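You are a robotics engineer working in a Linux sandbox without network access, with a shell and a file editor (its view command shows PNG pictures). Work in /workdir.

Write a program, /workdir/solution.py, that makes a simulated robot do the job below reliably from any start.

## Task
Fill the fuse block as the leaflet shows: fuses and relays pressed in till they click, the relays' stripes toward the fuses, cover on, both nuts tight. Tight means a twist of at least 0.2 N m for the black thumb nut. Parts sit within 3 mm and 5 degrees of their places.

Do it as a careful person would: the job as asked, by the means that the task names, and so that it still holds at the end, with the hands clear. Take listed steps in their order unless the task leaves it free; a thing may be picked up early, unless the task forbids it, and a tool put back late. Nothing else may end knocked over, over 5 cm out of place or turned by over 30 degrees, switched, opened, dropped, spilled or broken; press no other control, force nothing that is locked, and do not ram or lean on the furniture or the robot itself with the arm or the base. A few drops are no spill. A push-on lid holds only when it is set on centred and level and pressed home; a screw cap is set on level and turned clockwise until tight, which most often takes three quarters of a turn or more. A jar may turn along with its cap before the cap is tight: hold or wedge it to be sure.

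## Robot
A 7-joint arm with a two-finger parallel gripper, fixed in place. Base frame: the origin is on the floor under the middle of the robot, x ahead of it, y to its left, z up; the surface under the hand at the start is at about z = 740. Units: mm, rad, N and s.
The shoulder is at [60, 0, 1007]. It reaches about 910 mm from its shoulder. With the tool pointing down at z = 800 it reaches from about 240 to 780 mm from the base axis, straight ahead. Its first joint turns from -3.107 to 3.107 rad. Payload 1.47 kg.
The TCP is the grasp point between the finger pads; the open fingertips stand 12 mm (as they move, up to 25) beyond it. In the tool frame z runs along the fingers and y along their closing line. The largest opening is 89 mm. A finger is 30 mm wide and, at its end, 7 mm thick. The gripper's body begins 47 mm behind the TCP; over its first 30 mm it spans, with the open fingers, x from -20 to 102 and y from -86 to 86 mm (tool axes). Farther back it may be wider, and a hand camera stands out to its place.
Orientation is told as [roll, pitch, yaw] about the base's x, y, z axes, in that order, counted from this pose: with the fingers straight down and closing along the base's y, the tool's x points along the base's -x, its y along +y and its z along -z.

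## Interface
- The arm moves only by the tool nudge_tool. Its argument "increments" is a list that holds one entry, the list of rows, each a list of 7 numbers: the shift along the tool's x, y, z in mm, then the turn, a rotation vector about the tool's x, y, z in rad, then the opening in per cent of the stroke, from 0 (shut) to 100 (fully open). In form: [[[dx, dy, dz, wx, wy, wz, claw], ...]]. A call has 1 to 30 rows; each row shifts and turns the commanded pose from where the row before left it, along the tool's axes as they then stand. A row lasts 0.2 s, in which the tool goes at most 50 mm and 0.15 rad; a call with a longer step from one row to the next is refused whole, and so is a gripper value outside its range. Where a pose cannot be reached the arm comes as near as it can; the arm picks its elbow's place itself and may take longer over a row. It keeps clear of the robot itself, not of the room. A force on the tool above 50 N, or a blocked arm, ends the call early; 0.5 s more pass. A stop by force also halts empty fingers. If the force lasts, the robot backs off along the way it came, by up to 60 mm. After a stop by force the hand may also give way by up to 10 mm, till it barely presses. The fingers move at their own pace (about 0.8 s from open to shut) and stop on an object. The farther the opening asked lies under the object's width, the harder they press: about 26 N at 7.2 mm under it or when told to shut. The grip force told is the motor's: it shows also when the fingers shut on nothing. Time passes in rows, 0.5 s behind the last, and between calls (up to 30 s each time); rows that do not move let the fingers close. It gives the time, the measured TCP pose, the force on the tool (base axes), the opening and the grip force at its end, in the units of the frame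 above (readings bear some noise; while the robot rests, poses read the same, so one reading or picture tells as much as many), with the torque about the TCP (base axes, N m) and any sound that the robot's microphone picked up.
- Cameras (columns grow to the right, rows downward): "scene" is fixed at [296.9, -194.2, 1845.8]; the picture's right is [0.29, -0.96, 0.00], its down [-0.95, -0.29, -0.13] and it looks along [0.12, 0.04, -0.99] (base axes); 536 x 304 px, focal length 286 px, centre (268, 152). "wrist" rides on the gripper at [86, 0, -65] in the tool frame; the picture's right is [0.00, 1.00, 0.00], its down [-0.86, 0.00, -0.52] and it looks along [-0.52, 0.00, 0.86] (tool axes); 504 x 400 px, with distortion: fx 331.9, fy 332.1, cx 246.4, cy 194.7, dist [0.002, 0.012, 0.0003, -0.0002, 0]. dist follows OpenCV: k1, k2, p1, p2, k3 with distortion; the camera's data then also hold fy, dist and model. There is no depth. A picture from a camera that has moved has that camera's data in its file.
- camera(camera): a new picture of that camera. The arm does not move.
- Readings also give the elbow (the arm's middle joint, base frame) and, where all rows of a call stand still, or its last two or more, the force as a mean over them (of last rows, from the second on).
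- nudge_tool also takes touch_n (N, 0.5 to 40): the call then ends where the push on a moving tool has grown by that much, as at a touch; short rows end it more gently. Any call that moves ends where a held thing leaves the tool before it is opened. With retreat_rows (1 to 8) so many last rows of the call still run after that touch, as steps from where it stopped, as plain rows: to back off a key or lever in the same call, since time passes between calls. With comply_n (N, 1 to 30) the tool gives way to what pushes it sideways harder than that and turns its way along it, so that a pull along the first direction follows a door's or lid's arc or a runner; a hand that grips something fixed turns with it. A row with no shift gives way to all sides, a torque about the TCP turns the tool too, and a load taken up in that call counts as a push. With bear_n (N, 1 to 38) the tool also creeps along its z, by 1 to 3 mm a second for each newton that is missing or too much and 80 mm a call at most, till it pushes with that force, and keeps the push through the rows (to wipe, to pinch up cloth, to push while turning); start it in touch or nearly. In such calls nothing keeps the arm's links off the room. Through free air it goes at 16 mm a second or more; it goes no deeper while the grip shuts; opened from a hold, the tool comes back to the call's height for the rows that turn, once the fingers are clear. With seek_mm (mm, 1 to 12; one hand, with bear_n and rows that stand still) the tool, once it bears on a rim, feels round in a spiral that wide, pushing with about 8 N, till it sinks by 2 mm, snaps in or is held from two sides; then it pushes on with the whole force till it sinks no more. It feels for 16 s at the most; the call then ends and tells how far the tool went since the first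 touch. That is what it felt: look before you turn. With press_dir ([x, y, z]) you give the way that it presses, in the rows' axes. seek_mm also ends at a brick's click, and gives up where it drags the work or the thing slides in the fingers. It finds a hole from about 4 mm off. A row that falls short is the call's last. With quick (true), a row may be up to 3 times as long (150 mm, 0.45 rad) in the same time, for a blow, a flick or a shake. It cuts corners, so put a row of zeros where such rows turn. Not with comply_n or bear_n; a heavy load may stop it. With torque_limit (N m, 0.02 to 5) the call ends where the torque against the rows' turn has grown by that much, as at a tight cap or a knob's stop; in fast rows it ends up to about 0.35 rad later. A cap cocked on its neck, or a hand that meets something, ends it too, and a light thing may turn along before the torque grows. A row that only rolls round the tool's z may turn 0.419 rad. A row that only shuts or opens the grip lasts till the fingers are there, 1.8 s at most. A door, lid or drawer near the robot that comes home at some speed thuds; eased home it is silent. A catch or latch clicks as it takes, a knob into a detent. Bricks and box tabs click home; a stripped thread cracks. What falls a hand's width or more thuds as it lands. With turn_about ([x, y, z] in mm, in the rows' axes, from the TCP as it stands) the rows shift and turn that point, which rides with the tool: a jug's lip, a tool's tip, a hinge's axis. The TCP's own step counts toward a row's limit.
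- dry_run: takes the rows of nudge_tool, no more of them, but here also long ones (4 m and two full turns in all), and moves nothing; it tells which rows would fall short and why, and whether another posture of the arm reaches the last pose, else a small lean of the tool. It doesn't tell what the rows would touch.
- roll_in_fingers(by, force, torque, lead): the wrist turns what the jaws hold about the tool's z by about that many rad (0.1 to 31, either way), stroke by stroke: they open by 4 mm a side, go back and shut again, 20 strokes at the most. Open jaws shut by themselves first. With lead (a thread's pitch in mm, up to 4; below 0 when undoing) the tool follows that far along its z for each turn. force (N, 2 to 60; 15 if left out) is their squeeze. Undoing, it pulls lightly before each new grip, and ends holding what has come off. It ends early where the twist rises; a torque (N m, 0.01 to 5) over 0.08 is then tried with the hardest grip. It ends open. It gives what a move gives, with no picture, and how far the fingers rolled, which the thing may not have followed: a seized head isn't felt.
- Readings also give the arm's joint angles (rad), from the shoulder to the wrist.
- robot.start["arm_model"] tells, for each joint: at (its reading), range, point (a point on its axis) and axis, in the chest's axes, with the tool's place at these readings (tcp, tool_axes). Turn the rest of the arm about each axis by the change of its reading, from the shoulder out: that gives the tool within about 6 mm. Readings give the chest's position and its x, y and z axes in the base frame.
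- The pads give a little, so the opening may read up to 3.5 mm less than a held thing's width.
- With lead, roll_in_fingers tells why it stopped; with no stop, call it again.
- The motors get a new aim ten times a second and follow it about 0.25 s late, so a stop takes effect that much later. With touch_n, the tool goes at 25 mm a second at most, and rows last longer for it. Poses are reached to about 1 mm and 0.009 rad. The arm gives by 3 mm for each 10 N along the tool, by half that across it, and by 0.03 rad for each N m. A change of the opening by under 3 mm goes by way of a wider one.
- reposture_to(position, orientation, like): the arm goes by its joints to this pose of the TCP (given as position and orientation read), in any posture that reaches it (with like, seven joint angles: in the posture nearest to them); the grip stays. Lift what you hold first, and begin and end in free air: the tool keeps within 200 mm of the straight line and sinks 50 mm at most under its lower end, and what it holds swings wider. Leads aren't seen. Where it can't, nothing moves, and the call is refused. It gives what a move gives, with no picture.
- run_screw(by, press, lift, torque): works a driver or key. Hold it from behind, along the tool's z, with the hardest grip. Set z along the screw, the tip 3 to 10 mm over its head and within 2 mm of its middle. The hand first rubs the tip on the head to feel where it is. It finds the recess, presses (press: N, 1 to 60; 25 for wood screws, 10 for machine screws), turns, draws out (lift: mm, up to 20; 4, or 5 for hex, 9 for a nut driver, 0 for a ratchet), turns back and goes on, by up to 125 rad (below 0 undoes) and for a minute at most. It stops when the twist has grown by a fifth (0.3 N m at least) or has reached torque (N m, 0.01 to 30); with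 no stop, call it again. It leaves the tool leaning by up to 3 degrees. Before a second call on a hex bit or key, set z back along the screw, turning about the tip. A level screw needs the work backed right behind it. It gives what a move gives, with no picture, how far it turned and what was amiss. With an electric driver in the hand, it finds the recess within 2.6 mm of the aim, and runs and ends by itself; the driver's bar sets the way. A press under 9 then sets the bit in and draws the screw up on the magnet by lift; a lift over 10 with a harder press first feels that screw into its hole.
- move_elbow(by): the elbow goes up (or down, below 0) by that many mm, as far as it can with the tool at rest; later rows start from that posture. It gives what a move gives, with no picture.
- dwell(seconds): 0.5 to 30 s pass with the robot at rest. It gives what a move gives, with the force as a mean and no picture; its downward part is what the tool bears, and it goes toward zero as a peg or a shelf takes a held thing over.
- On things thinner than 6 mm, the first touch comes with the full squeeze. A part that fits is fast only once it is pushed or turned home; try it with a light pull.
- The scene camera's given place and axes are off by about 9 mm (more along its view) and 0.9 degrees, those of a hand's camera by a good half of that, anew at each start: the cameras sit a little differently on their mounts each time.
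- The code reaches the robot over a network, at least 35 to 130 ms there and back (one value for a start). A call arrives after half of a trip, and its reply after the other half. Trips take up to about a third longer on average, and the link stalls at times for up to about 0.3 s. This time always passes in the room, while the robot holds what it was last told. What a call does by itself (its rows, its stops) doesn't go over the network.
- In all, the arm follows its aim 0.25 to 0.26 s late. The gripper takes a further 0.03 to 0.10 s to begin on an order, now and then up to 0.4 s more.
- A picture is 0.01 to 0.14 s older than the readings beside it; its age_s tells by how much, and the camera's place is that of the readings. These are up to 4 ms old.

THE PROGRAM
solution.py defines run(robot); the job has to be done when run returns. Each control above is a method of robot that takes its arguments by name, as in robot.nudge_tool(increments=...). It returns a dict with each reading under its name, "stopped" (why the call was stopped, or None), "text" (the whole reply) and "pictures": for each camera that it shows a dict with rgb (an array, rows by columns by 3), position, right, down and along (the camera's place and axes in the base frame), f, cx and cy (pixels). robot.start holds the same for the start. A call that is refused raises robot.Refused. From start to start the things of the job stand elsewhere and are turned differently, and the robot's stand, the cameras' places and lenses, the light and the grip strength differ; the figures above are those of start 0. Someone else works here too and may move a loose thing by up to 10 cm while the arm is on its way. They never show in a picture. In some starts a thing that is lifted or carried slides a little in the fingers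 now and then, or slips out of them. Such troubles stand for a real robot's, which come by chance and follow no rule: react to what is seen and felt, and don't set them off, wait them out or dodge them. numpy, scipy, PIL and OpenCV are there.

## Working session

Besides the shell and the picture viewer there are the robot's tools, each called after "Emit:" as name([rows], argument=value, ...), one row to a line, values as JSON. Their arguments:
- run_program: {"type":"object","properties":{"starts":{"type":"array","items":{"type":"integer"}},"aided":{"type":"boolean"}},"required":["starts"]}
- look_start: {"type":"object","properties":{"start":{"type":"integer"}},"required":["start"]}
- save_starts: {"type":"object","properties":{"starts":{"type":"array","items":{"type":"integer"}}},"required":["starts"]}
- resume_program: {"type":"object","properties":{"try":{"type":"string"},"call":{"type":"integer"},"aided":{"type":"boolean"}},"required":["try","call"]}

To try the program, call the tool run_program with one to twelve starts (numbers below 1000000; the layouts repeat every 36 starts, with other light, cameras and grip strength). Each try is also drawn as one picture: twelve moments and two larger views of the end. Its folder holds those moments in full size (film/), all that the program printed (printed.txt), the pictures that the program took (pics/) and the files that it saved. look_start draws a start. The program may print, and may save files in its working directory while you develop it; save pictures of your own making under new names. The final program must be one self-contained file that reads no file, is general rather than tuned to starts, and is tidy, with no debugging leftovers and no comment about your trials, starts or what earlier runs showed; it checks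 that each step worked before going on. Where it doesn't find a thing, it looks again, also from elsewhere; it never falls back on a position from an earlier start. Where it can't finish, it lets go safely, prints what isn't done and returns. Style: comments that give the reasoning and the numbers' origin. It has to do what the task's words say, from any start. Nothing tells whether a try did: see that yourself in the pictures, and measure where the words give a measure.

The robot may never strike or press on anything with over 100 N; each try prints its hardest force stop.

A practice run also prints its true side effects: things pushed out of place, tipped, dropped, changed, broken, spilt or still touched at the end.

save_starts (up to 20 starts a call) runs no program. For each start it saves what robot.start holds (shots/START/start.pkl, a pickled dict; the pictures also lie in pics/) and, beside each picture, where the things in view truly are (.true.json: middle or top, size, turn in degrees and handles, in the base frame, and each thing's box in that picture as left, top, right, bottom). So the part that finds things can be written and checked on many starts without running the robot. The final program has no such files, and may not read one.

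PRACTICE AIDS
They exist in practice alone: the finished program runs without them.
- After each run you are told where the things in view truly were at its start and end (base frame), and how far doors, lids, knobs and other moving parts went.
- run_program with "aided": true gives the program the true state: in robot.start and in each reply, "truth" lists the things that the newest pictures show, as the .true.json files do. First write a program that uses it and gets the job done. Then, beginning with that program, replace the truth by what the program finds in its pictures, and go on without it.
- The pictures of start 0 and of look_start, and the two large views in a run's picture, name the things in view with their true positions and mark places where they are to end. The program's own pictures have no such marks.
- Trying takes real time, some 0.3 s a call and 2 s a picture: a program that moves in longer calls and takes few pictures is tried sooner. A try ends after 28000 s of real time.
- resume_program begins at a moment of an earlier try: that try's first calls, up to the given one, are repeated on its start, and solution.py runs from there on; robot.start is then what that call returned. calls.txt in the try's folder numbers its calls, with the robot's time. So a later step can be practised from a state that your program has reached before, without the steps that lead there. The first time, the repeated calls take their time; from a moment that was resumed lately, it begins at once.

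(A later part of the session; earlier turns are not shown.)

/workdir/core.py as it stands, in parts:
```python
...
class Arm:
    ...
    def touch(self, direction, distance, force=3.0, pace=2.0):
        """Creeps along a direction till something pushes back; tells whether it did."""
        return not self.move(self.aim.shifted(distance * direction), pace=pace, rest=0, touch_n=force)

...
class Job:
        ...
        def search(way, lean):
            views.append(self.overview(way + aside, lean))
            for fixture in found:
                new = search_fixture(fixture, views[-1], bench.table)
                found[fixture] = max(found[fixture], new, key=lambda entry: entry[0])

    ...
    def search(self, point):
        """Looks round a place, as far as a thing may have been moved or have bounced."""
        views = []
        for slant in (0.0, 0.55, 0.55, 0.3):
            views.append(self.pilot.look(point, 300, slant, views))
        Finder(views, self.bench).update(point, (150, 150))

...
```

Emit:
run_program(starts=[155,162,164,168,169,170,171,172,173,174,175,176], aided=true)

```text
start 155: the program ran to its end; ended at 2224 s after 1334 calls; force stops 0; side effects: none; picture: runs/038_start155/film.png
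truly, at the start (base frame, mm): clear cover middle [691.0, 345.0, 763.0], turned -159.0 degrees; black relay middle [722.0, -81.0, 760.0], turned 103.0 degrees; blue relay middle [567.0, -165.0, 760.0], turned 110.0 degrees; black relay middle [687.0, -456.0, 754.0], turned 36.0 degrees; white relay middle [712.0, -358.0, 754.0], turned -82.0 degrees; green blade fuse middle [618.0, -485.0, 744.0], turned 178.0 degrees; yellow blade fuse middle [496.0, -152.0, 744.0], turned 149.0 degrees; red blade fuse middle [426.0, -309.0, 744.0], turned 17.0 degrees; orange blade fuse middle [558.0, -453.0, 744.0], turned 16.0 degrees; blue blade fuse middle [712.0, -259.0, 744.0], turned -133.0 degrees; yellow blade fuse middle [743.0, -163.0, 744.0], turned -148.0 degrees; orange blade fuse middle [372.0, -108.0, 744.0], turned 123.0 degrees; green blade fuse middle [480.0, -41.0, 744.0], turned 59.0 degrees; black thumb nut middle [756.0, 28.0, 747.0], turned -103.0 degrees; black thumb nut middle [610.0, 186.0, 747.0], turned -57.0 degrees
truly, at the end (base frame, mm): clear cover middle [621.0, -21.0, 805.0], turned 90.0 degrees; black relay middle [647.0, 43.0, 782.0], turned -90.0 degrees; blue relay middle [647.0, 1.0, 782.0], turned -90.0 degrees; black relay middle [647.0, -41.0, 782.0], turned -90.0 degrees; white relay middle [647.0, -83.0, 782.0], turned -90.0 degrees; green blade fuse middle [594.0, -90.0, 778.0], turned 90.0 degrees; yellow blade fuse middle [594.0, 30.0, 778.0], turned 90.0 degrees; red blade fuse middle [593.0, 10.0, 778.0], turned 90.0 degrees; orange blade fuse middle [593.0, -70.0, 779.0], turned 90.0 degrees; blue blade fuse middle [593.0, -30.0, 779.0], turned 90.0 degrees; yellow blade fuse middle [594.0, -50.0, 778.0], turned 90.0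 degrees; orange blade fuse middle [593.0, -10.0, 778.0], turned 90.0 degrees; green blade fuse middle [593.0, 50.0, 778.0], turned 90.0 degrees; black thumb nut middle [620.0, 76.0, 817.0], turned 20.0 degrees; black thumb nut middle [620.0, -116.0, 817.0], turned -102.0 degrees
relay K1: the black relay is no longer where it was
All parts clicked, the cover is on and both nuts are tight.

start 162: the program ran to its end; ended at 2044 s after 1285 calls; force stops 0; side effects: none; picture: runs/038_start162/film.png
truly, at the start (base frame, mm): clear cover middle [548.0, 437.0, 763.0], turned -103.0 degrees; black relay middle [498.0, 126.0, 760.0], turned 45.0 degrees; blue relay middle [671.0, 20.0, 760.0], turned -112.0 degrees; black relay middle [663.0, 122.0, 760.0], turned -4.0 degrees; white relay middle [374.0, 171.0, 760.0], turned 151.0 degrees; green blade fuse middle [743.0, -127.0, 744.0], turned 93.0 degrees; yellow blade fuse middle [676.0, 236.0, 744.0], turned -37.0 degrees; red blade fuse middle [443.0, 201.0, 744.0], turned 50.0 degrees; orange blade fuse middle [454.0, 40.0, 744.0], turned 23.0 degrees; blue blade fuse middle [526.0, -279.0, 744.0], turned -55.0 degrees; yellow blade fuse middle [450.0, -17.0, 744.0], turned 163.0 degrees; orange blade fuse middle [666.0, -122.0, 744.0], turned 142.0 degrees; green blade fuse middle [759.0, -220.0, 744.0], turned -116.0 degrees; black thumb nut middle [429.0, 370.0, 747.0], turned -77.0 degrees; black thumb nut middle [382.0, 98.0, 747.0], turned 148.0 degrees
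truly, at the end (base frame, mm): clear cover middle [570.0, 129.0, 805.0], turned -90.0 degrees; black relay middle [597.0, 193.0, 782.0], turned -90.0 degrees; blue relay middle [597.0, 151.0, 782.0], turned -90.0 degrees; black relay middle [597.0, 109.0, 782.0], turned -90.0 degrees; white relay middle [597.0, 67.0, 782.0], turned -90.0 degrees; green blade fuse middle [544.0, 200.0, 779.0], turned 90.0 degrees; yellow blade fuse middle [544.0, 180.0, 778.0], turned 90.0 degrees; red blade fuse middle [544.0, 160.0, 778.0], turned 90.0 degrees; orange blade fuse middle [543.0, 140.0, 778.0], turned 90.0 degrees; blue blade fuse middle [544.0, 120.0, 778.0], turned -90.0 degrees; yellow blade fuse middle [544.0, 100.0, 778.0], turned 90.0 degrees; orange blade fuse middle [544.0, 80.0, 778.0], turned 90.0 degrees; green blade fuse middle [543.0, 60.0, 778.0], turned 90.0 degrees; black thumb nut middle [570.0, 34.0, 817.0], turned -148.0 degrees; black thumb nut middle [570.0, 226.0, 817.0], turned 154.0 degrees
All parts clicked, the cover is on and both nuts are tight.

start 164: the program ran to its end; ended at 2007 s after 1253 calls; force stops 0; side effects: none; picture: runs/038_start164/film.png
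truly, at the start (base frame, mm): clear cover middle [499.0, 589.0, 763.0], turned 118.0 degrees; black relay middle [651.0, 125.0, 760.0], turned -66.0 degrees; blue relay middle [359.0, 190.0, 760.0], turned -139.0 degrees; black relay middle [413.0, 139.0, 760.0], turned -169.0 degrees; white relay middle [419.0, 229.0, 760.0], turned 141.0 degrees; green blade fuse middle [664.0, 232.0, 744.0], turned 176.0 degrees; yellow blade fuse middle [395.0, 288.0, 744.0], turned -79.0 degrees; red blade fuse middle [556.0, -175.0, 744.0], turned -71.0 degrees; orange blade fuse middle [382.0, -82.0, 744.0], turned 116.0 degrees; blue blade fuse middle [717.0, -191.0, 744.0], turned -94.0 degrees; yellow blade fuse middle [758.0, -96.0, 744.0], turned 39.0 degrees; orange blade fuse middle [425.0, -155.0, 744.0], turned -126.0 degrees; green blade fuse middle [452.0, 112.0, 744.0], turned 40.0 degrees; black thumb nut middle [666.0, 305.0, 747.0], turned -147.0 degrees; black thumb nut middle [464.0, 349.0, 747.0], turned -38.0 degrees
truly, at the end (base frame, mm): clear cover middle [570.0, 230.0, 805.0], turned -90.0 degrees; black relay middle [597.0, 293.0, 782.0], turned -90.0 degrees; blue relay middle [597.0, 251.0, 782.0], turned -90.0 degrees; black relay middle [597.0, 209.0, 782.0], turned -90.0 degrees; white relay middle [597.0, 167.0, 782.0], turned -90.0 degrees; green blade fuse middle [544.0, 300.0, 778.0], turned 90.0 degrees; yellow blade fuse middle [544.0, 280.0, 778.0], turned 90.0 degrees; red blade fuse middle [544.0, 260.0, 778.0], turned 90.0 degrees; orange blade fuse middle [544.0, 240.0, 778.0], turned -90.0 degrees; blue blade fuse middle [544.0, 220.0, 778.0], turned 90.0 degrees; yellow blade fuse middle [544.0, 200.0, 778.0], turned 90.0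 degrees; orange blade fuse middle [544.0, 180.0, 778.0], turned -90.0 degrees; green blade fuse middle [543.0, 160.0, 778.0], turned -90.0 degrees; black thumb nut middle [570.0, 326.0, 817.0], turned 69.0 degrees; black thumb nut middle [570.0, 134.0, 817.0], turned -82.0 degrees
All parts clicked, the cover is on and both nuts are tight.

start 168: the program ran to its end; ended at 2013 s after 1261 calls; force stops 0; side effects: none; picture: runs/038_start168/film.png
truly, at the start (base frame, mm): clear cover middle [550.0, 480.0, 763.0], turned 15.0 degrees; black relay middle [682.0, -262.0, 760.0], turned 176.0 degrees; blue relay middle [433.0, -100.0, 754.0], turned 10.0 degrees; black relay middle [673.0, -88.0, 754.0], turned -89.0 degrees; white relay middle [447.0, 13.0, 760.0], turned 84.0 degrees; green blade fuse middle [438.0, 93.0, 744.0], turned -92.0 degrees; yellow blade fuse middle [513.0, 356.0, 744.0], turned -77.0 degrees; red blade fuse middle [711.0, -141.0, 744.0], turned 115.0 degrees; orange blade fuse middle [711.0, -78.0, 744.0], turned -165.0 degrees; blue blade fuse middle [623.0, -312.0, 744.0], turned -40.0 degrees; yellow blade fuse middle [376.0, 43.0, 744.0], turned 13.0 degrees; orange blade fuse middle [626.0, -25.0, 744.0], turned -141.0 degrees; green blade fuse middle [345.0, -263.0, 744.0], turned -65.0 degrees; black thumb nut middle [687.0, 203.0, 747.0], turned -58.0 degrees; black thumb nut middle [423.0, 142.0, 747.0], turned 76.0 degrees
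truly, at the end (base frame, mm): clear cover middle [570.0, 130.0, 805.0], turned 90.0 degrees; black relay middle [597.0, 109.0, 782.0], turned -90.0 degrees; blue relay middle [597.0, 151.0, 782.0], turned -90.0 degrees; black relay middle [597.0, 193.0, 782.0], turned -90.0 degrees; white relay middle [597.0, 67.0, 782.0], turned -90.0 degrees; green blade fuse middle [544.0, 200.0, 778.0], turned -90.0 degrees; yellow blade fuse middle [543.0, 100.0, 778.0], turned 90.0 degrees; red blade fuse middle [544.0, 160.0, 778.0], turned 90.0 degrees; orange blade fuse middle [544.0, 80.0, 778.0], turned 90.0 degrees; blue blade fuse middle [543.0, 120.0, 778.0], turned 90.0 degrees; yellow blade fuse middle [544.0, 180.0, 778.0], turned 90.0 degrees; orange blade fuse middle [543.0, 140.0, 779.0], turned 90.0 degrees; green blade fuse middle [544.0, 60.0, 778.0], turned -90.0 degrees; black thumb nut middle [570.0, 226.0, 817.0], turned 163.0 degrees; black thumb nut middle [570.0, 34.0, 817.0], turned 28.0 degrees
All parts clicked, the cover is on and both nuts are tight.

start 169: the program ran to its end; ended at 2337 s after 1499 calls; force stops 0; side effects: none; picture: runs/038_start169/film.png
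truly, at the start (base frame, mm): clear cover middle [705.0, 365.0, 763.0], turned 73.0 degrees; black relay middle [666.0, -228.0, 760.0], turned 69.0 degrees; blue relay middle [667.0, -2.0, 760.0], turned -171.0 degrees; black relay middle [380.0, -309.0, 760.0], turned 171.0 degrees; white relay middle [667.0, -131.0, 760.0], turned -98.0 degrees; green blade fuse middle [387.0, 106.0, 744.0], turned -39.0 degrees; yellow blade fuse middle [464.0, 60.0, 744.0], turned -133.0 degrees; red blade fuse middle [444.0, -172.0, 744.0], turned 3.0 degrees; orange blade fuse middle [381.0, -40.0, 744.0], turned -74.0 degrees; blue blade fuse middle [403.0, -245.0, 744.0], turned 144.0 degrees; yellow blade fuse middle [367.0, -185.0, 744.0], turned -163.0 degrees; orange blade fuse middle [449.0, -116.0, 744.0], turned 31.0 degrees; green blade fuse middle [723.0, -338.0, 744.0], turned -1.0 degrees; black thumb nut middle [637.0, 195.0, 747.0], turned -11.0 degrees; black thumb nut middle [334.0, 316.0, 747.0], turned -159.0 degrees
truly, at the end (base frame, mm): clear cover middle [570.0, 31.0, 805.0], turned 90.0 degrees; black relay middle [597.0, 9.0, 782.0], turned -90.0 degrees; blue relay middle [597.0, 51.0, 782.0], turned -90.0 degrees; black relay middle [597.0, 93.0, 781.0], turned -90.0 degrees; white relay middle [597.0, -33.0, 782.0], turned -90.0 degrees; green blade fuse middle [544.0, 100.0, 778.0], turned 90.0 degrees; yellow blade fuse middle [544.0, 80.0, 778.0], turned 90.0 degrees; red blade fuse middle [543.0, 60.0, 778.0], turned 90.0 degrees; orange blade fuse middle [544.0, -20.0, 778.0], turned 90.0 degrees; blue blade fuse middle [544.0, 20.0, 778.0], turned 90.0 degrees; yellow blade fuse middle [544.0, 0.0, 778.0], turned 90.0 degrees;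 orange blade fuse middle [543.0, 40.0, 778.0], turned 90.0 degrees; green blade fuse middle [543.0, -40.0, 778.0], turned 90.0 degrees; black thumb nut middle [570.0, 126.0, 817.0], turned -86.0 degrees; black thumb nut middle [570.0, -66.0, 817.0], turned 116.0 degrees
relay K1: it slipped out of the fingers
relay K4: the white relay slipped in the fingers
the second nut: no way to take the black nut
All parts clicked, the cover is on and both nuts are tight.

start 170: the program ran to its end; ended at 1949 s after 1227 calls; force stops 0; side effects: none; picture: runs/038_start170/film.png
truly, at the start (base frame, mm): clear cover middle [716.0, 264.0, 763.0], turned -126.0 degrees; black relay middle [771.0, -84.0, 760.0], turned 66.0 degrees; blue relay middle [680.0, -579.0, 760.0], turned 173.0 degrees; black relay middle [505.0, -362.0, 760.0], turned 82.0 degrees; white relay middle [786.0, -142.0, 760.0], turned -34.0 degrees; green blade fuse middle [529.0, -445.0, 744.0], turned -174.0 degrees; yellow blade fuse middle [436.0, -136.0, 744.0], turned -130.0 degrees; red blade fuse middle [527.0, -188.0, 744.0], turned -82.0 degrees; orange blade fuse middle [789.0, -231.0, 744.0], turned 53.0 degrees; blue blade fuse middle [573.0, -123.0, 744.0], turned -66.0 degrees; yellow blade fuse middle [615.0, -250.0, 752.0], turned 119.0 degrees; orange blade fuse middle [560.0, -456.0, 747.0], turned -65.0 degrees; green blade fuse middle [493.0, -255.0, 744.0], turned -168.0 degrees; black thumb nut middle [566.0, 30.0, 747.0], turned 45.0 degrees; black thumb nut middle [509.0, -124.0, 747.0], turned -46.0 degrees
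truly, at the end (base frame, mm): clear cover middle [671.0, -121.0, 805.0], turned 90.0 degrees; black relay middle [697.0, -57.0, 782.0], turned -90.0 degrees; blue relay middle [697.0, -99.0, 782.0], turned -90.0 degrees; black relay middle [697.0, -141.0, 782.0], turned -90.0 degrees; white relay middle [697.0, -183.0, 782.0], turned -90.0 degrees; green blade fuse middle [644.0, -190.0, 778.0], turned -90.0 degrees; yellow blade fuse middle [644.0, -150.0, 778.0], turned -90.0 degrees; red blade fuse middle [644.0, -90.0, 778.0], turned -90.0 degrees; orange blade fuse middle [643.0, -110.0, 778.0], turned -90.0 degrees; blue blade fuse middle [643.0, -130.0, 778.0], turned -90.0 degrees; yellow blade fuse middle [643.0, -70.0, 778.0], turned -90.0 degrees; orange blade fuse middle [643.0, -170.0, 779.0], turned 90.0 degrees; green blade fuse middle [643.0, -50.0, 778.0], turned -90.0 degrees; black thumb nut middle [670.0, -216.0, 817.0], turned 16.0 degrees; black thumb nut middle [670.0, -24.0, 817.0], turned -47.0 degrees
All parts clicked, the cover is on and both nuts are tight.

start 171: the program ran to its end; ended at 2163 s after 1267 calls; force stops 0; side effects: none; picture: runs/038_start171/film.png
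truly, at the start (base frame, mm): clear cover middle [583.0, 411.0, 763.0], turned 97.0 degrees; black relay middle [325.0, -208.0, 760.0], turned -82.0 degrees; blue relay middle [438.0, -140.0, 760.0], turned -19.0 degrees; black relay middle [697.0, 2.0, 760.0], turned 75.0 degrees; white relay middle [458.0, 140.0, 760.0], turned -103.0 degrees; green blade fuse middle [686.0, -184.0, 744.0], turned 72.0 degrees; yellow blade fuse middle [430.0, -345.0, 744.0], turned -118.0 degrees; red blade fuse middle [450.0, 10.0, 744.0], turned 22.0 degrees; orange blade fuse middle [709.0, -323.0, 744.0], turned -52.0 degrees; blue blade fuse middle [681.0, -116.0, 744.0], turned 19.0 degrees; yellow blade fuse middle [693.0, -256.0, 744.0], turned -138.0 degrees; orange blade fuse middle [622.0, -384.0, 744.0], turned -45.0 degrees; green blade fuse middle [558.0, -444.0, 744.0], turned 151.0 degrees; black thumb nut middle [661.0, 61.0, 747.0], turned 131.0 degrees; black thumb nut middle [408.0, 252.0, 747.0], turned -25.0 degrees
truly, at the end (base frame, mm): clear cover middle [570.0, 31.0, 805.0], turned 90.0 degrees; black relay middle [597.0, 9.0, 782.0], turned -90.0 degrees; blue relay middle [597.0, 51.0, 782.0], turned -90.0 degrees; black relay middle [597.0, 93.0, 782.0], turned -90.0 degrees; white relay middle [597.0, -33.0, 782.0], turned -90.0 degrees; green blade fuse middle [543.0, 100.0, 779.0], turned 90.0 degrees; yellow blade fuse middle [543.0, 0.0, 778.0], turned 90.0 degrees; red blade fuse middle [543.0, 60.0, 778.0], turned 90.0 degrees; orange blade fuse middle [543.0, 40.0, 779.0], turned 90.0 degrees; blue blade fuse middle [544.0, 20.0, 778.0], turned 90.0 degrees; yellow blade fuse middle [544.0, 80.0, 778.0], turned 90.0 degrees; orange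 blade fuse middle [543.0, -20.0, 778.0], turned 90.0 degrees; green blade fuse middle [543.0, -40.0, 779.0], turned 90.0 degrees; black thumb nut middle [570.0, 126.0, 817.0], turned 85.0 degrees; black thumb nut middle [570.0, -66.0, 817.0], turned -93.0 degrees
All parts clicked, the cover is on and both nuts are tight.

start 172: the program ran to its end; ended at 2049 s after 1265 calls; force stops 0; side effects: none; picture: runs/038_start172/film.png
truly, at the start (base frame, mm): clear cover middle [560.0, 531.0, 763.0], turned -19.0 degrees; black relay middle [354.0, -42.0, 760.0], turned 174.0 degrees; blue relay middle [680.0, 183.0, 760.0], turned -116.0 degrees; black relay middle [679.0, -177.0, 760.0], turned -122.0 degrees; white relay middle [607.0, -182.0, 760.0], turned -125.0 degrees; green blade fuse middle [378.0, 244.0, 744.0], turned 165.0 degrees; yellow blade fuse middle [434.0, 109.0, 744.0], turned -176.0 degrees; red blade fuse middle [643.0, 24.0, 744.0], turned -50.0 degrees; orange blade fuse middle [617.0, 100.0, 752.0], turned 85.0 degrees; blue blade fuse middle [462.0, -63.0, 744.0], turned -165.0 degrees; yellow blade fuse middle [407.0, -126.0, 744.0], turned -107.0 degrees; orange blade fuse middle [358.0, 49.0, 744.0], turned 53.0 degrees; green blade fuse middle [397.0, 152.0, 744.0], turned 93.0 degrees; black thumb nut middle [483.0, 210.0, 747.0], turned -44.0 degrees; black thumb nut middle [403.0, 324.0, 747.0], turned -166.0 degrees
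truly, at the end (base frame, mm): clear cover middle [570.0, 229.0, 805.0], turned -90.0 degrees; black relay middle [597.0, 293.0, 782.0], turned -90.0 degrees; blue relay middle [597.0, 251.0, 782.0], turned -90.0 degrees; black relay middle [597.0, 209.0, 782.0], turned -90.0 degrees; white relay middle [597.0, 167.0, 782.0], turned -90.0 degrees; green blade fuse middle [544.0, 160.0, 778.0], turned -90.0 degrees; yellow blade fuse middle [544.0, 280.0, 779.0], turned 90.0 degrees; red blade fuse middle [544.0, 260.0, 778.0], turned -90.0 degrees; orange blade fuse middle [544.0, 240.0, 778.0], turned 90.0 degrees; blue blade fuse middle [543.0, 220.0, 779.0], turned -90.0 degrees; yellow blade fuse middle [544.0, 200.0, 778.0], turned -90.0 degrees; orange blade fuse middle [544.0, 180.0, 778.0], turned 90.0 degrees; green blade fuse middle [544.0, 300.0, 778.0], turned -90.0 degrees; black thumb nut middle [570.0, 326.0, 817.0], turned -24.0 degrees; black thumb nut middle [570.0, 134.0, 817.0], turned 119.0 degrees
relay K3: the black relay is no longer where it was
fuse F7: the fuse does not go into the holder
All parts clicked, the cover is on and both nuts are tight.

start 173: the program ran to its end; ended at 1973 s after 1284 calls; force stops 0; side effects: none; picture: runs/038_start173/film.png
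truly, at the start (base frame, mm): clear cover middle [654.0, 404.0, 763.0], turned -89.0 degrees; black relay middle [483.0, -350.0, 760.0], turned -68.0 degrees; blue relay middle [713.0, -61.0, 760.0], turned 85.0 degrees; black relay middle [510.0, 8.0, 760.0], turned -43.0 degrees; white relay middle [550.0, -339.0, 760.0], turned -119.0 degrees; green blade fuse middle [437.0, 115.0, 744.0], turned 132.0 degrees; yellow blade fuse middle [749.0, -135.0, 744.0], turned -47.0 degrees; red blade fuse middle [791.0, -293.0, 744.0], turned 63.0 degrees; orange blade fuse middle [494.0, 89.0, 744.0], turned 36.0 degrees; blue blade fuse middle [409.0, -115.0, 744.0], turned 24.0 degrees; yellow blade fuse middle [768.0, -221.0, 744.0], turned 48.0 degrees; orange blade fuse middle [537.0, 89.0, 744.0], turned -9.0 degrees; green blade fuse middle [442.0, -46.0, 744.0], turned 67.0 degrees; black thumb nut middle [464.0, 197.0, 747.0], turned -30.0 degrees; black thumb nut middle [445.0, 260.0, 747.0], turned -67.0 degrees
truly, at the end (base frame, mm): clear cover middle [620.0, 80.0, 805.0], turned -90.0 degrees; black relay middle [647.0, 59.0, 782.0], turned -90.0 degrees; blue relay middle [647.0, 101.0, 782.0], turned -90.0 degrees; black relay middle [647.0, 143.0, 782.0], turned -90.0 degrees; white relay middle [647.0, 17.0, 782.0], turned -90.0 degrees; green blade fuse middle [593.0, 150.0, 778.0], turned 90.0 degrees; yellow blade fuse middle [594.0, 130.0, 778.0], turned 90.0 degrees; red blade fuse middle [594.0, 110.0, 778.0], turned 90.0 degrees; orange blade fuse middle [594.0, 30.0, 778.0], turned 90.0 degrees; blue blade fuse middle [594.0, 70.0, 778.0], turned 90.0 degrees; yellow blade fuse middle [593.0, 50.0, 779.0], turned 90.0 degrees; orange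 blade fuse middle [594.0, 90.0, 778.0], turned 90.0 degrees; green blade fuse middle [594.0, 10.0, 778.0], turned 90.0 degrees; black thumb nut middle [620.0, 176.0, 817.0], turned -92.0 degrees; black thumb nut middle [620.0, -16.0, 817.0], turned -132.0 degrees
All parts clicked, the cover is on and both nuts are tight.

start 174: the program ran to its end; ended at 2032 s after 1277 calls; force stops 0; side effects: none; picture: runs/038_start174/film.png
truly, at the start (base frame, mm): clear cover middle [574.0, 97.0, 763.0], turned 164.0 degrees; black relay middle [728.0, -525.0, 760.0], turned 124.0 degrees; blue relay middle [586.0, -367.0, 762.0], turned 90.0 degrees; black relay middle [687.0, -459.0, 760.0], turned -151.0 degrees; white relay middle [701.0, -307.0, 760.0], turned 2.0 degrees; green blade fuse middle [426.0, -269.0, 744.0], turned 177.0 degrees; yellow blade fuse middle [541.0, -650.0, 744.0], turned -111.0 degrees; red blade fuse middle [338.0, -473.0, 744.0], turned 130.0 degrees; orange blade fuse middle [411.0, -413.0, 744.0], turned 15.0 degrees; blue blade fuse middle [318.0, -430.0, 744.0], turned -145.0 degrees; yellow blade fuse middle [687.0, -254.0, 744.0], turned 37.0 degrees; orange blade fuse middle [447.0, -593.0, 744.0], turned 168.0 degrees; green blade fuse middle [460.0, -354.0, 744.0], turned -176.0 degrees; black thumb nut middle [483.0, -28.0, 747.0], turned 82.0 degrees
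truly, at the end (base frame, mm): clear cover middle [570.0, -221.0, 805.0], turned 90.0 degrees; black relay middle [597.0, -241.0, 782.0], turned -90.0 degrees; blue relay middle [597.0, -199.0, 782.0], turned -90.0 degrees; black relay middle [597.0, -157.0, 782.0], turned -90.0 degrees; white relay middle [597.0, -283.0, 782.0], turned -90.0 degrees; green blade fuse middle [543.0, -150.0, 778.0], turned -90.0 degrees; yellow blade fuse middle [543.0, -250.0, 778.0], turned -90.0 degrees; red blade fuse middle [543.0, -190.0, 778.0], turned 90.0 degrees; orange blade fuse middle [543.0, -210.0, 778.0], turned -90.0 degrees; blue blade fuse middle [543.0, -230.0, 778.0], turned -90.0 degrees; yellow blade fuse middle [543.0, -170.0, 779.0], turned -90.0 degrees; orange blade fuse middle [543.0, -270.0, 779.0], turned -90.0 degrees; green blade fuse middle [543.0, -290.0, 778.0], turned -90.0 degrees; black thumb nut middle [570.0, -124.0, 817.0], turned 52.0 degrees; black thumb nut middle [570.0, -316.0, 817.0], turned -48.0 degrees
relay K2: the fingers do not get down far enough
All parts clicked, the cover is on and both nuts are tight.

start 175: the program ran to its end; ended at 1888 s after 1192 calls; force stops 0; side effects: none; picture: runs/038_start175/film.png
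truly, at the start (base frame, mm): clear cover middle [529.0, 495.0, 763.0], turned 92.0 degrees; black relay middle [676.0, 159.0, 760.0], turned -138.0 degrees; blue relay middle [713.0, -292.0, 760.0], turned -49.0 degrees; black relay middle [379.0, -80.0, 760.0], turned -168.0 degrees; white relay middle [614.0, -18.0, 760.0], turned 79.0 degrees; green blade fuse middle [464.0, 45.0, 744.0], turned 63.0 degrees; yellow blade fuse middle [479.0, 130.0, 744.0], turned -131.0 degrees; red blade fuse middle [693.0, -50.0, 744.0], turned 125.0 degrees; orange blade fuse middle [411.0, 113.0, 744.0], turned 170.0 degrees; blue blade fuse middle [728.0, -170.0, 744.0], turned -75.0 degrees; yellow blade fuse middle [361.0, -19.0, 744.0], turned 26.0 degrees; orange blade fuse middle [369.0, -137.0, 744.0], turned -152.0 degrees; green blade fuse middle [440.0, -25.0, 744.0], turned -167.0 degrees; black thumb nut middle [468.0, 286.0, 747.0], turned -26.0 degrees; black thumb nut middle [552.0, 320.0, 747.0], turned 4.0 degrees
truly, at the end (base frame, mm): clear cover middle [570.0, 130.0, 805.0], turned 90.0 degrees; black relay middle [597.0, 193.0, 782.0], turned -90.0 degrees; blue relay middle [597.0, 151.0, 782.0], turned -90.0 degrees; black relay middle [597.0, 109.0, 782.0], turned -90.0 degrees; white relay middle [597.0, 67.0, 782.0], turned -90.0 degrees; green blade fuse middle [544.0, 200.0, 778.0], turned 90.0 degrees; yellow blade fuse middle [543.0, 180.0, 779.0], turned -90.0 degrees; red blade fuse middle [544.0, 160.0, 778.0], turned 90.0 degrees; orange blade fuse middle [544.0, 140.0, 778.0], turned -90.0 degrees; blue blade fuse middle [544.0, 120.0, 778.0], turned 90.0 degrees; yellow blade fuse middle [544.0, 100.0, 778.0], turned 90.0 degrees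; orange blade fuse middle [544.0, 80.0, 778.0], turned -90.0 degrees; green blade fuse middle [543.0, 60.0, 779.0], turned 90.0 degrees; black thumb nut middle [570.0, 226.0, 817.0], turned -29.0 degrees; black thumb nut middle [570.0, 34.0, 817.0], turned -61.0 degrees
All parts clicked, the cover is on and both nuts are tight.

start 176: the program ran to its end; ended at 1985 s after 1197 calls; force stops 0; side effects: none; picture: runs/038_start176/film.png
truly, at the start (base frame, mm): clear cover middle [626.0, 318.0, 763.0], turned 16.0 degrees; black relay middle [368.0, -301.0, 760.0], turned 166.0 degrees; blue relay middle [571.0, -514.0, 760.0], turned 127.0 degrees; black relay middle [469.0, -501.0, 760.0], turned -130.0 degrees; white relay middle [363.0, -157.0, 760.0], turned 168.0 degrees; green blade fuse middle [379.0, -81.0, 744.0], turned -61.0 degrees; yellow blade fuse middle [652.0, -216.0, 744.0], turned -114.0 degrees; red blade fuse middle [739.0, -433.0, 744.0], turned -11.0 degrees; orange blade fuse middle [633.0, -379.0, 744.0], turned 75.0 degrees; blue blade fuse middle [352.0, -386.0, 744.0], turned 147.0 degrees; yellow blade fuse middle [460.0, -163.0, 744.0], turned -86.0 degrees; orange blade fuse middle [655.0, -501.0, 744.0], turned 16.0 degrees; green blade fuse middle [386.0, -241.0, 744.0], turned -95.0 degrees; black thumb nut middle [413.0, -1.0, 747.0], turned -115.0 degrees; black thumb nut middle [415.0, 187.0, 747.0], turned -121.0 degrees
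truly, at the end (base frame, mm): clear cover middle [570.0, -70.0, 805.0], turned -90.0 degrees; black relay middle [597.0, -7.0, 782.0], turned -90.0 degrees; blue relay middle [597.0, -49.0, 782.0], turned -90.0 degrees; black relay middle [597.0, -91.0, 782.0], turned -90.0 degrees; white relay middle [597.0, -133.0, 782.0], turned -90.0 degrees; green blade fuse middle [543.0, 0.0, 778.0], turned 90.0 degrees; yellow blade fuse middle [543.0, -100.0, 778.0], turned 90.0 degrees; red blade fuse middle [544.0, -40.0, 778.0], turned 90.0 degrees; orange blade fuse middle [544.0, -60.0, 778.0], turned 90.0 degrees; blue blade fuse middle [543.0, -80.0, 778.0], turned 90.0 degrees; yellow blade fuse middle [544.0, -20.0, 778.0], turned 90.0 degrees; orange blade fuse middle [544.0, -120.0, 778.0], turned 90.0 degrees; green blade fuse middle [543.0, -140.0, 779.0], turned 90.0 degrees; black thumb nut middle [570.0, 26.0, 817.0], turned -144.0 degrees; black thumb nut middle [570.0, -166.0, 817.0], turned 171.0 degrees
fuse F5: the blue fuse is no longer where it was
All parts clicked, the cover is on and both nuts are tight.
```

```bash
cd /workdir; for d in runs/038_*; do echo "## $d"; grep -E "TROUBLE|CUT|LOST|survey.*\{|search|SWING|NONE" $d/trace.txt | cut -c1-140; done; sed -n '/== the second nut/,$p' runs/038_start169/trace.txt | cut -c1-150 | head -30; grep -B16 -A3 "does not go into the holder" runs/038_start172/trace.txt | cut -c1-130
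```

```text
## runs/038_start155
 193   TROUBLE the black relay is no longer where it was
## runs/038_start162
## runs/038_start164
 342  measure #39+3 white relay LOST [419.  227.8 767.2] {'white relay': -1}
 357 search [419.  227.8 767.2] 
## runs/038_start168
## runs/038_start169
 181  measure #23+2 black relay LOST [ 666.5 -228.6  766.9] {'black relay': -1}
 196 search [ 666.5 -228.6  766.9] 
 221   TROUBLE it slipped out of the fingers
 232  measure #33+2 black relay LOST [ 475.  -409.2  748.3] {'black relay': -1}
 252 search [ 475.  -409.2  748.3] 
 437   TROUBLE the white relay slipped in the fingers
 444  measure #68+2 white relay LOST [597.7 -33.2 790.3] {'white relay': -1}
 459 search [597.7 -33.2 790.3] 
1306  plan NONE
1306   TROUBLE no way to take the black nut
1327  measure #191+4 black nut LOST [151.3 120.7 735.5] {'black nut': -1}
1336     CUT n: row 2 (row 2: the arm would meet the robot's body; short by 5.0 mm and 0.105 rad)
1336   TROUBLE the arm was held up on its way
1349 search [151.3 120.7 735.5] {'black nut': -1}
## runs/038_start170
## runs/038_start171
## runs/038_start172
 273   TROUBLE the black relay is no longer where it was
 831   TROUBLE the fuse does not go into the holder
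## runs/038_start173
## runs/038_start174
 285   TROUBLE the fingers do not get down far enough
## runs/038_start175
## runs/038_start176
 680   TROUBLE the blue fuse is no longer where it was
1296 == the second nut t=1988
1302  measure #189+2 black nut [151.3 120.7 735.5] d [-101.7   48.2  -43.2] zax 0.66 g0.59 
1306  plan NONE
1306   TROUBLE no way to take the black nut
1306   recover gap 89.0 [292.7  41.1 863.7]
1327  measure #191+4 black nut LOST [151.3 120.7 735.5] {'black nut': -1}
1335     REFUSED [ 1.4 -0.5 -0.   2.7 -0.1  1.2 -0.1] [ 2.4 -0.   0.   2.6 -0.2  1.6 -2.3] it found no way there; nothing moved
1336     REFUSED [ 1.8 -0.3  0.1  2.6 -0.2  1.4 -1.2] [ 2.4 -0.   0.   2.6 -0.2  1.6 -2.3] it found no way there; nothing moved
1336     REFUSED [ 1.8 -0.3  0.1  2.6 -0.2  1.4 -1.2] [ 2.1 -0.2  0.   2.6 -0.2  1.5 -1.8] it found no way there; nothing moved
1336     REFUSED [ 1.8 -0.3  0.1  2.6 -0.2  1.4 -1.2] [ 2.  -0.2  0.   2.6 -0.2  1.5 -1.5] it found no way there; nothing moved
1336     CUT n: row 2 (row 2: the arm would meet the robot's body; short by 5.0 mm and 0.105 rad)
1336   TROUBLE the arm was held up on its way
1349 search [151.3 120.7 735.5] {'black nut': -1}
1374 survey 
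1380  measure #209+2 black nut [334.6 315.7 750.3] d [ 0.1 -0.2  0. ] zax 1.00 g0.90 
1381  plan place w26 0>0 A286 c0.2 [570.9 -66.6 820.3]
1387     touch3 [-0.5 -0.7 -0.3] free  
1389   pick #212 hover 0.69/1.00 e [-0.1 -0.3 -0. ] gap 25.8 true-held [-0.1 -0.4 -0.8] tilt 0
1413   hold #213  true-held [-0.5 -1.   0.1] tilt 0
1415     touch4 [0.1 0.7 6.2]   
1421     seek [-1.7  0.1  5.7]    it sank and bears again, or is held from t
1452     roll 12.008 None [-1.4  0.7  3.7] 
1484     roll 12.008 None [-0.7  0.5  1.9] 
1521     roll 12.008 None [-1.4  0.6 -0. ] 
1539     roll 2.304 the twist at the wrist rose to the torque asked for [-1.4  1.  -1.4] 
1542     touch3 [ 0.7 -0.1  0.1]   
1544   recover gap 88.6 [571.6 -66.6 864. ]
1547 end t=2337 pics 215
 782     seek [-1.8 -1.3  1.8]    it sank and bears again, or is held from t
 784     touch3 [0.7 0.3 2.5]   
 786     touch17 [ 1.   0.7 -0. ]  snap 
 787 == fuse F7 t=1111
 791  measure #114+2 orange fuse [362.1  53.1 744.9] d [-0.1 -0.1  0. ] zax -0.00 g0.88 
 792  plan slot w29 -38>52 A45 c1.9 [ 521.1 -124.   770.1]
 797     touch3 [-0.4  0.2 -1.2]   
 799   pick #117 hover 0.69/1.00 e [ 0.7  0.4 -0.5] gap 29.1 true-held [-0.2 -0.7 -0.8] tilt 90
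 805   hold #118  true-held [ 0.  -1.1  0.2] tilt 1
 808     touch2 [-0.1  0.9  8.2]   
 815     touch2 [-0.1  2.4  9.8]   
 816     touch2 [-0.  -1.6  9.8]   
 819     touch2 [-0.2  3.5  9.6]   
 821     touch2 [ 0.2 -2.5  9.6]   
 827     touch2 [0.3 4.9 9.4]   
 830     touch2 [ 0.6 -4.2  9.7]   
 831   TROUBLE the fuse does not go into the holder
 831   recover gap 29.1 [ 520.5 -104.2  797.4]
 837     touch2 [ 0.4 -1.   0.2]   
 845  measure #119+2 orange fuse [363.2  52.2 744.9] d [ 1.  -0.9  0. ] zax -0.00 g0.90 
```

```bash
cd /workdir; python - <<'E'
import re,glob,collections
seqs=[]
for f in glob.glob('runs/03[678]*/trace.txt'):
    cur=None
    for l in open(f):
        if ' plan ' in l or 'TROUBLE' in l or 'measure' in l:
            if cur: seqs.append(cur)
            cur=[] if 'plan slot' in l else None
        elif cur is not None and re.search(r'touch[26] ',l):
            cur.append((re.search(r'touch(\d)',l)[1],float(re.search(r'\[(.*?)\]',l)[1].split()[2])))
print(len(seqs),collections.Counter(len(s) for s in seqs))
for s in seqs:
    if len(s)>1: print(' '.join(('P' if a=='6' else '')+'%.1f'%z for a,z in s),end=' | ')
E
```

```text
280 Counter({1: 231, 2: 23, 3: 19, 5: 4, 6: 1, 4: 1, 7: 1})
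8.0 8.6 0.2 | 8.9 0.2 | 8.3 -0.3 | 7.5 2.1 | 8.3 8.1 0.4 | 7.7 -0.9 | 8.1 0.6 | 6.3 P-0.1 | 9.3 9.5 -0.6 | 8.3 0.0 | 10.2 10.1 10.1 10.1 9.9 -0.5 | 9.4 9.4 -0.0 | 8.0 -0.4 | 7.9 7.6 0.3 | 5.8 P-0.4 | 6.5 P-0.5 | 8.2 8.0 8.1 8.0 -0.5 | 8.1 8.2 8.0 8.2 -1.2 | 8.9 0.2 | 8.2 8.4 8.2 8.3 -0.2 | 9.5 9.4 0.0 | 9.7 9.7 -0.7 | 9.4 0.3 | 9.0 8.8 -0.2 | 9.9 10.1 1.0 | 7.9 7.9 -0.1 | 8.3 8.2 0.6 | 7.9 8.3 0.9 | 11.4 11.0 11.2 0.7 | 8.9 -0.5 | 7.9 0.2 | 8.6 8.8 -0.1 | 9.7 9.8 -0.0 | 9.9 9.9 -0.4 | 8.2 9.8 9.8 9.6 9.6 9.4 9.7 | 5.6 P0.0 | 5.3 P0.4 | 9.4 9.4 0.2 | 7.8 7.9 -0.2 | 9.3 9.2 -0.2 | 8.0 0.5 | 9.8 -0.5 | 9.4 9.5 0.2 | 7.7 0.3 | 9.8 9.7 9.7 9.8 -0.7 | 8.6 1.0 | 9.7 0.4 | 6.5 P0.2 | 4.4 P0.9 | 
```

```bash
cd /workdir && ls && wc -l src/* && cat build.sh only.sh && grep -n "1.6, -1.6" -n src/*.py
```

```text
ba0.py
build.sh
cdev.py
core.py
dev.py
ds.py
exp.py
fake.py
fit0.py
fit1.py
lib0.py
mont.py
only.sh
pics
runs
shots
solution.py
src
start0
t.sh
tmp
tr.py
trace.py
truth.py
vis0.py
   202 src/10_base.py
   215 src/20_hand.py
   143 src/30_shapes.py
   165 src/40_see.py
   119 src/50_fix.py
    89 src/52_paint.py
   271 src/54_find.py
   172 src/60_move.py
   300 src/70_plan.py
   237 src/75_work.py
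   209 src/80_job.py
  2122 total
#!/bin/bash
# build.sh [extra files]: concatenates src into solution.py
cd /workdir; cat src/*.py > core.py; cat src/*.py "$@" > solution.py; cat src/*.py dev.py > cdev.py
#!/bin/bash
# only.sh STEPS [DROPS]
cd /workdir; sed "s/^ONLY=None/ONLY=$1/; s/^DROPS={}/DROPS=${2:-dict()}/" trace.py > tmp/trace_only.py; ./build.sh tmp/trace_only.py; python -c "import solution"
src/75_work.py:127:            for hop in (0, 1.6, -1.6, 3.2, -3.2, 4.8, -4.8):
```

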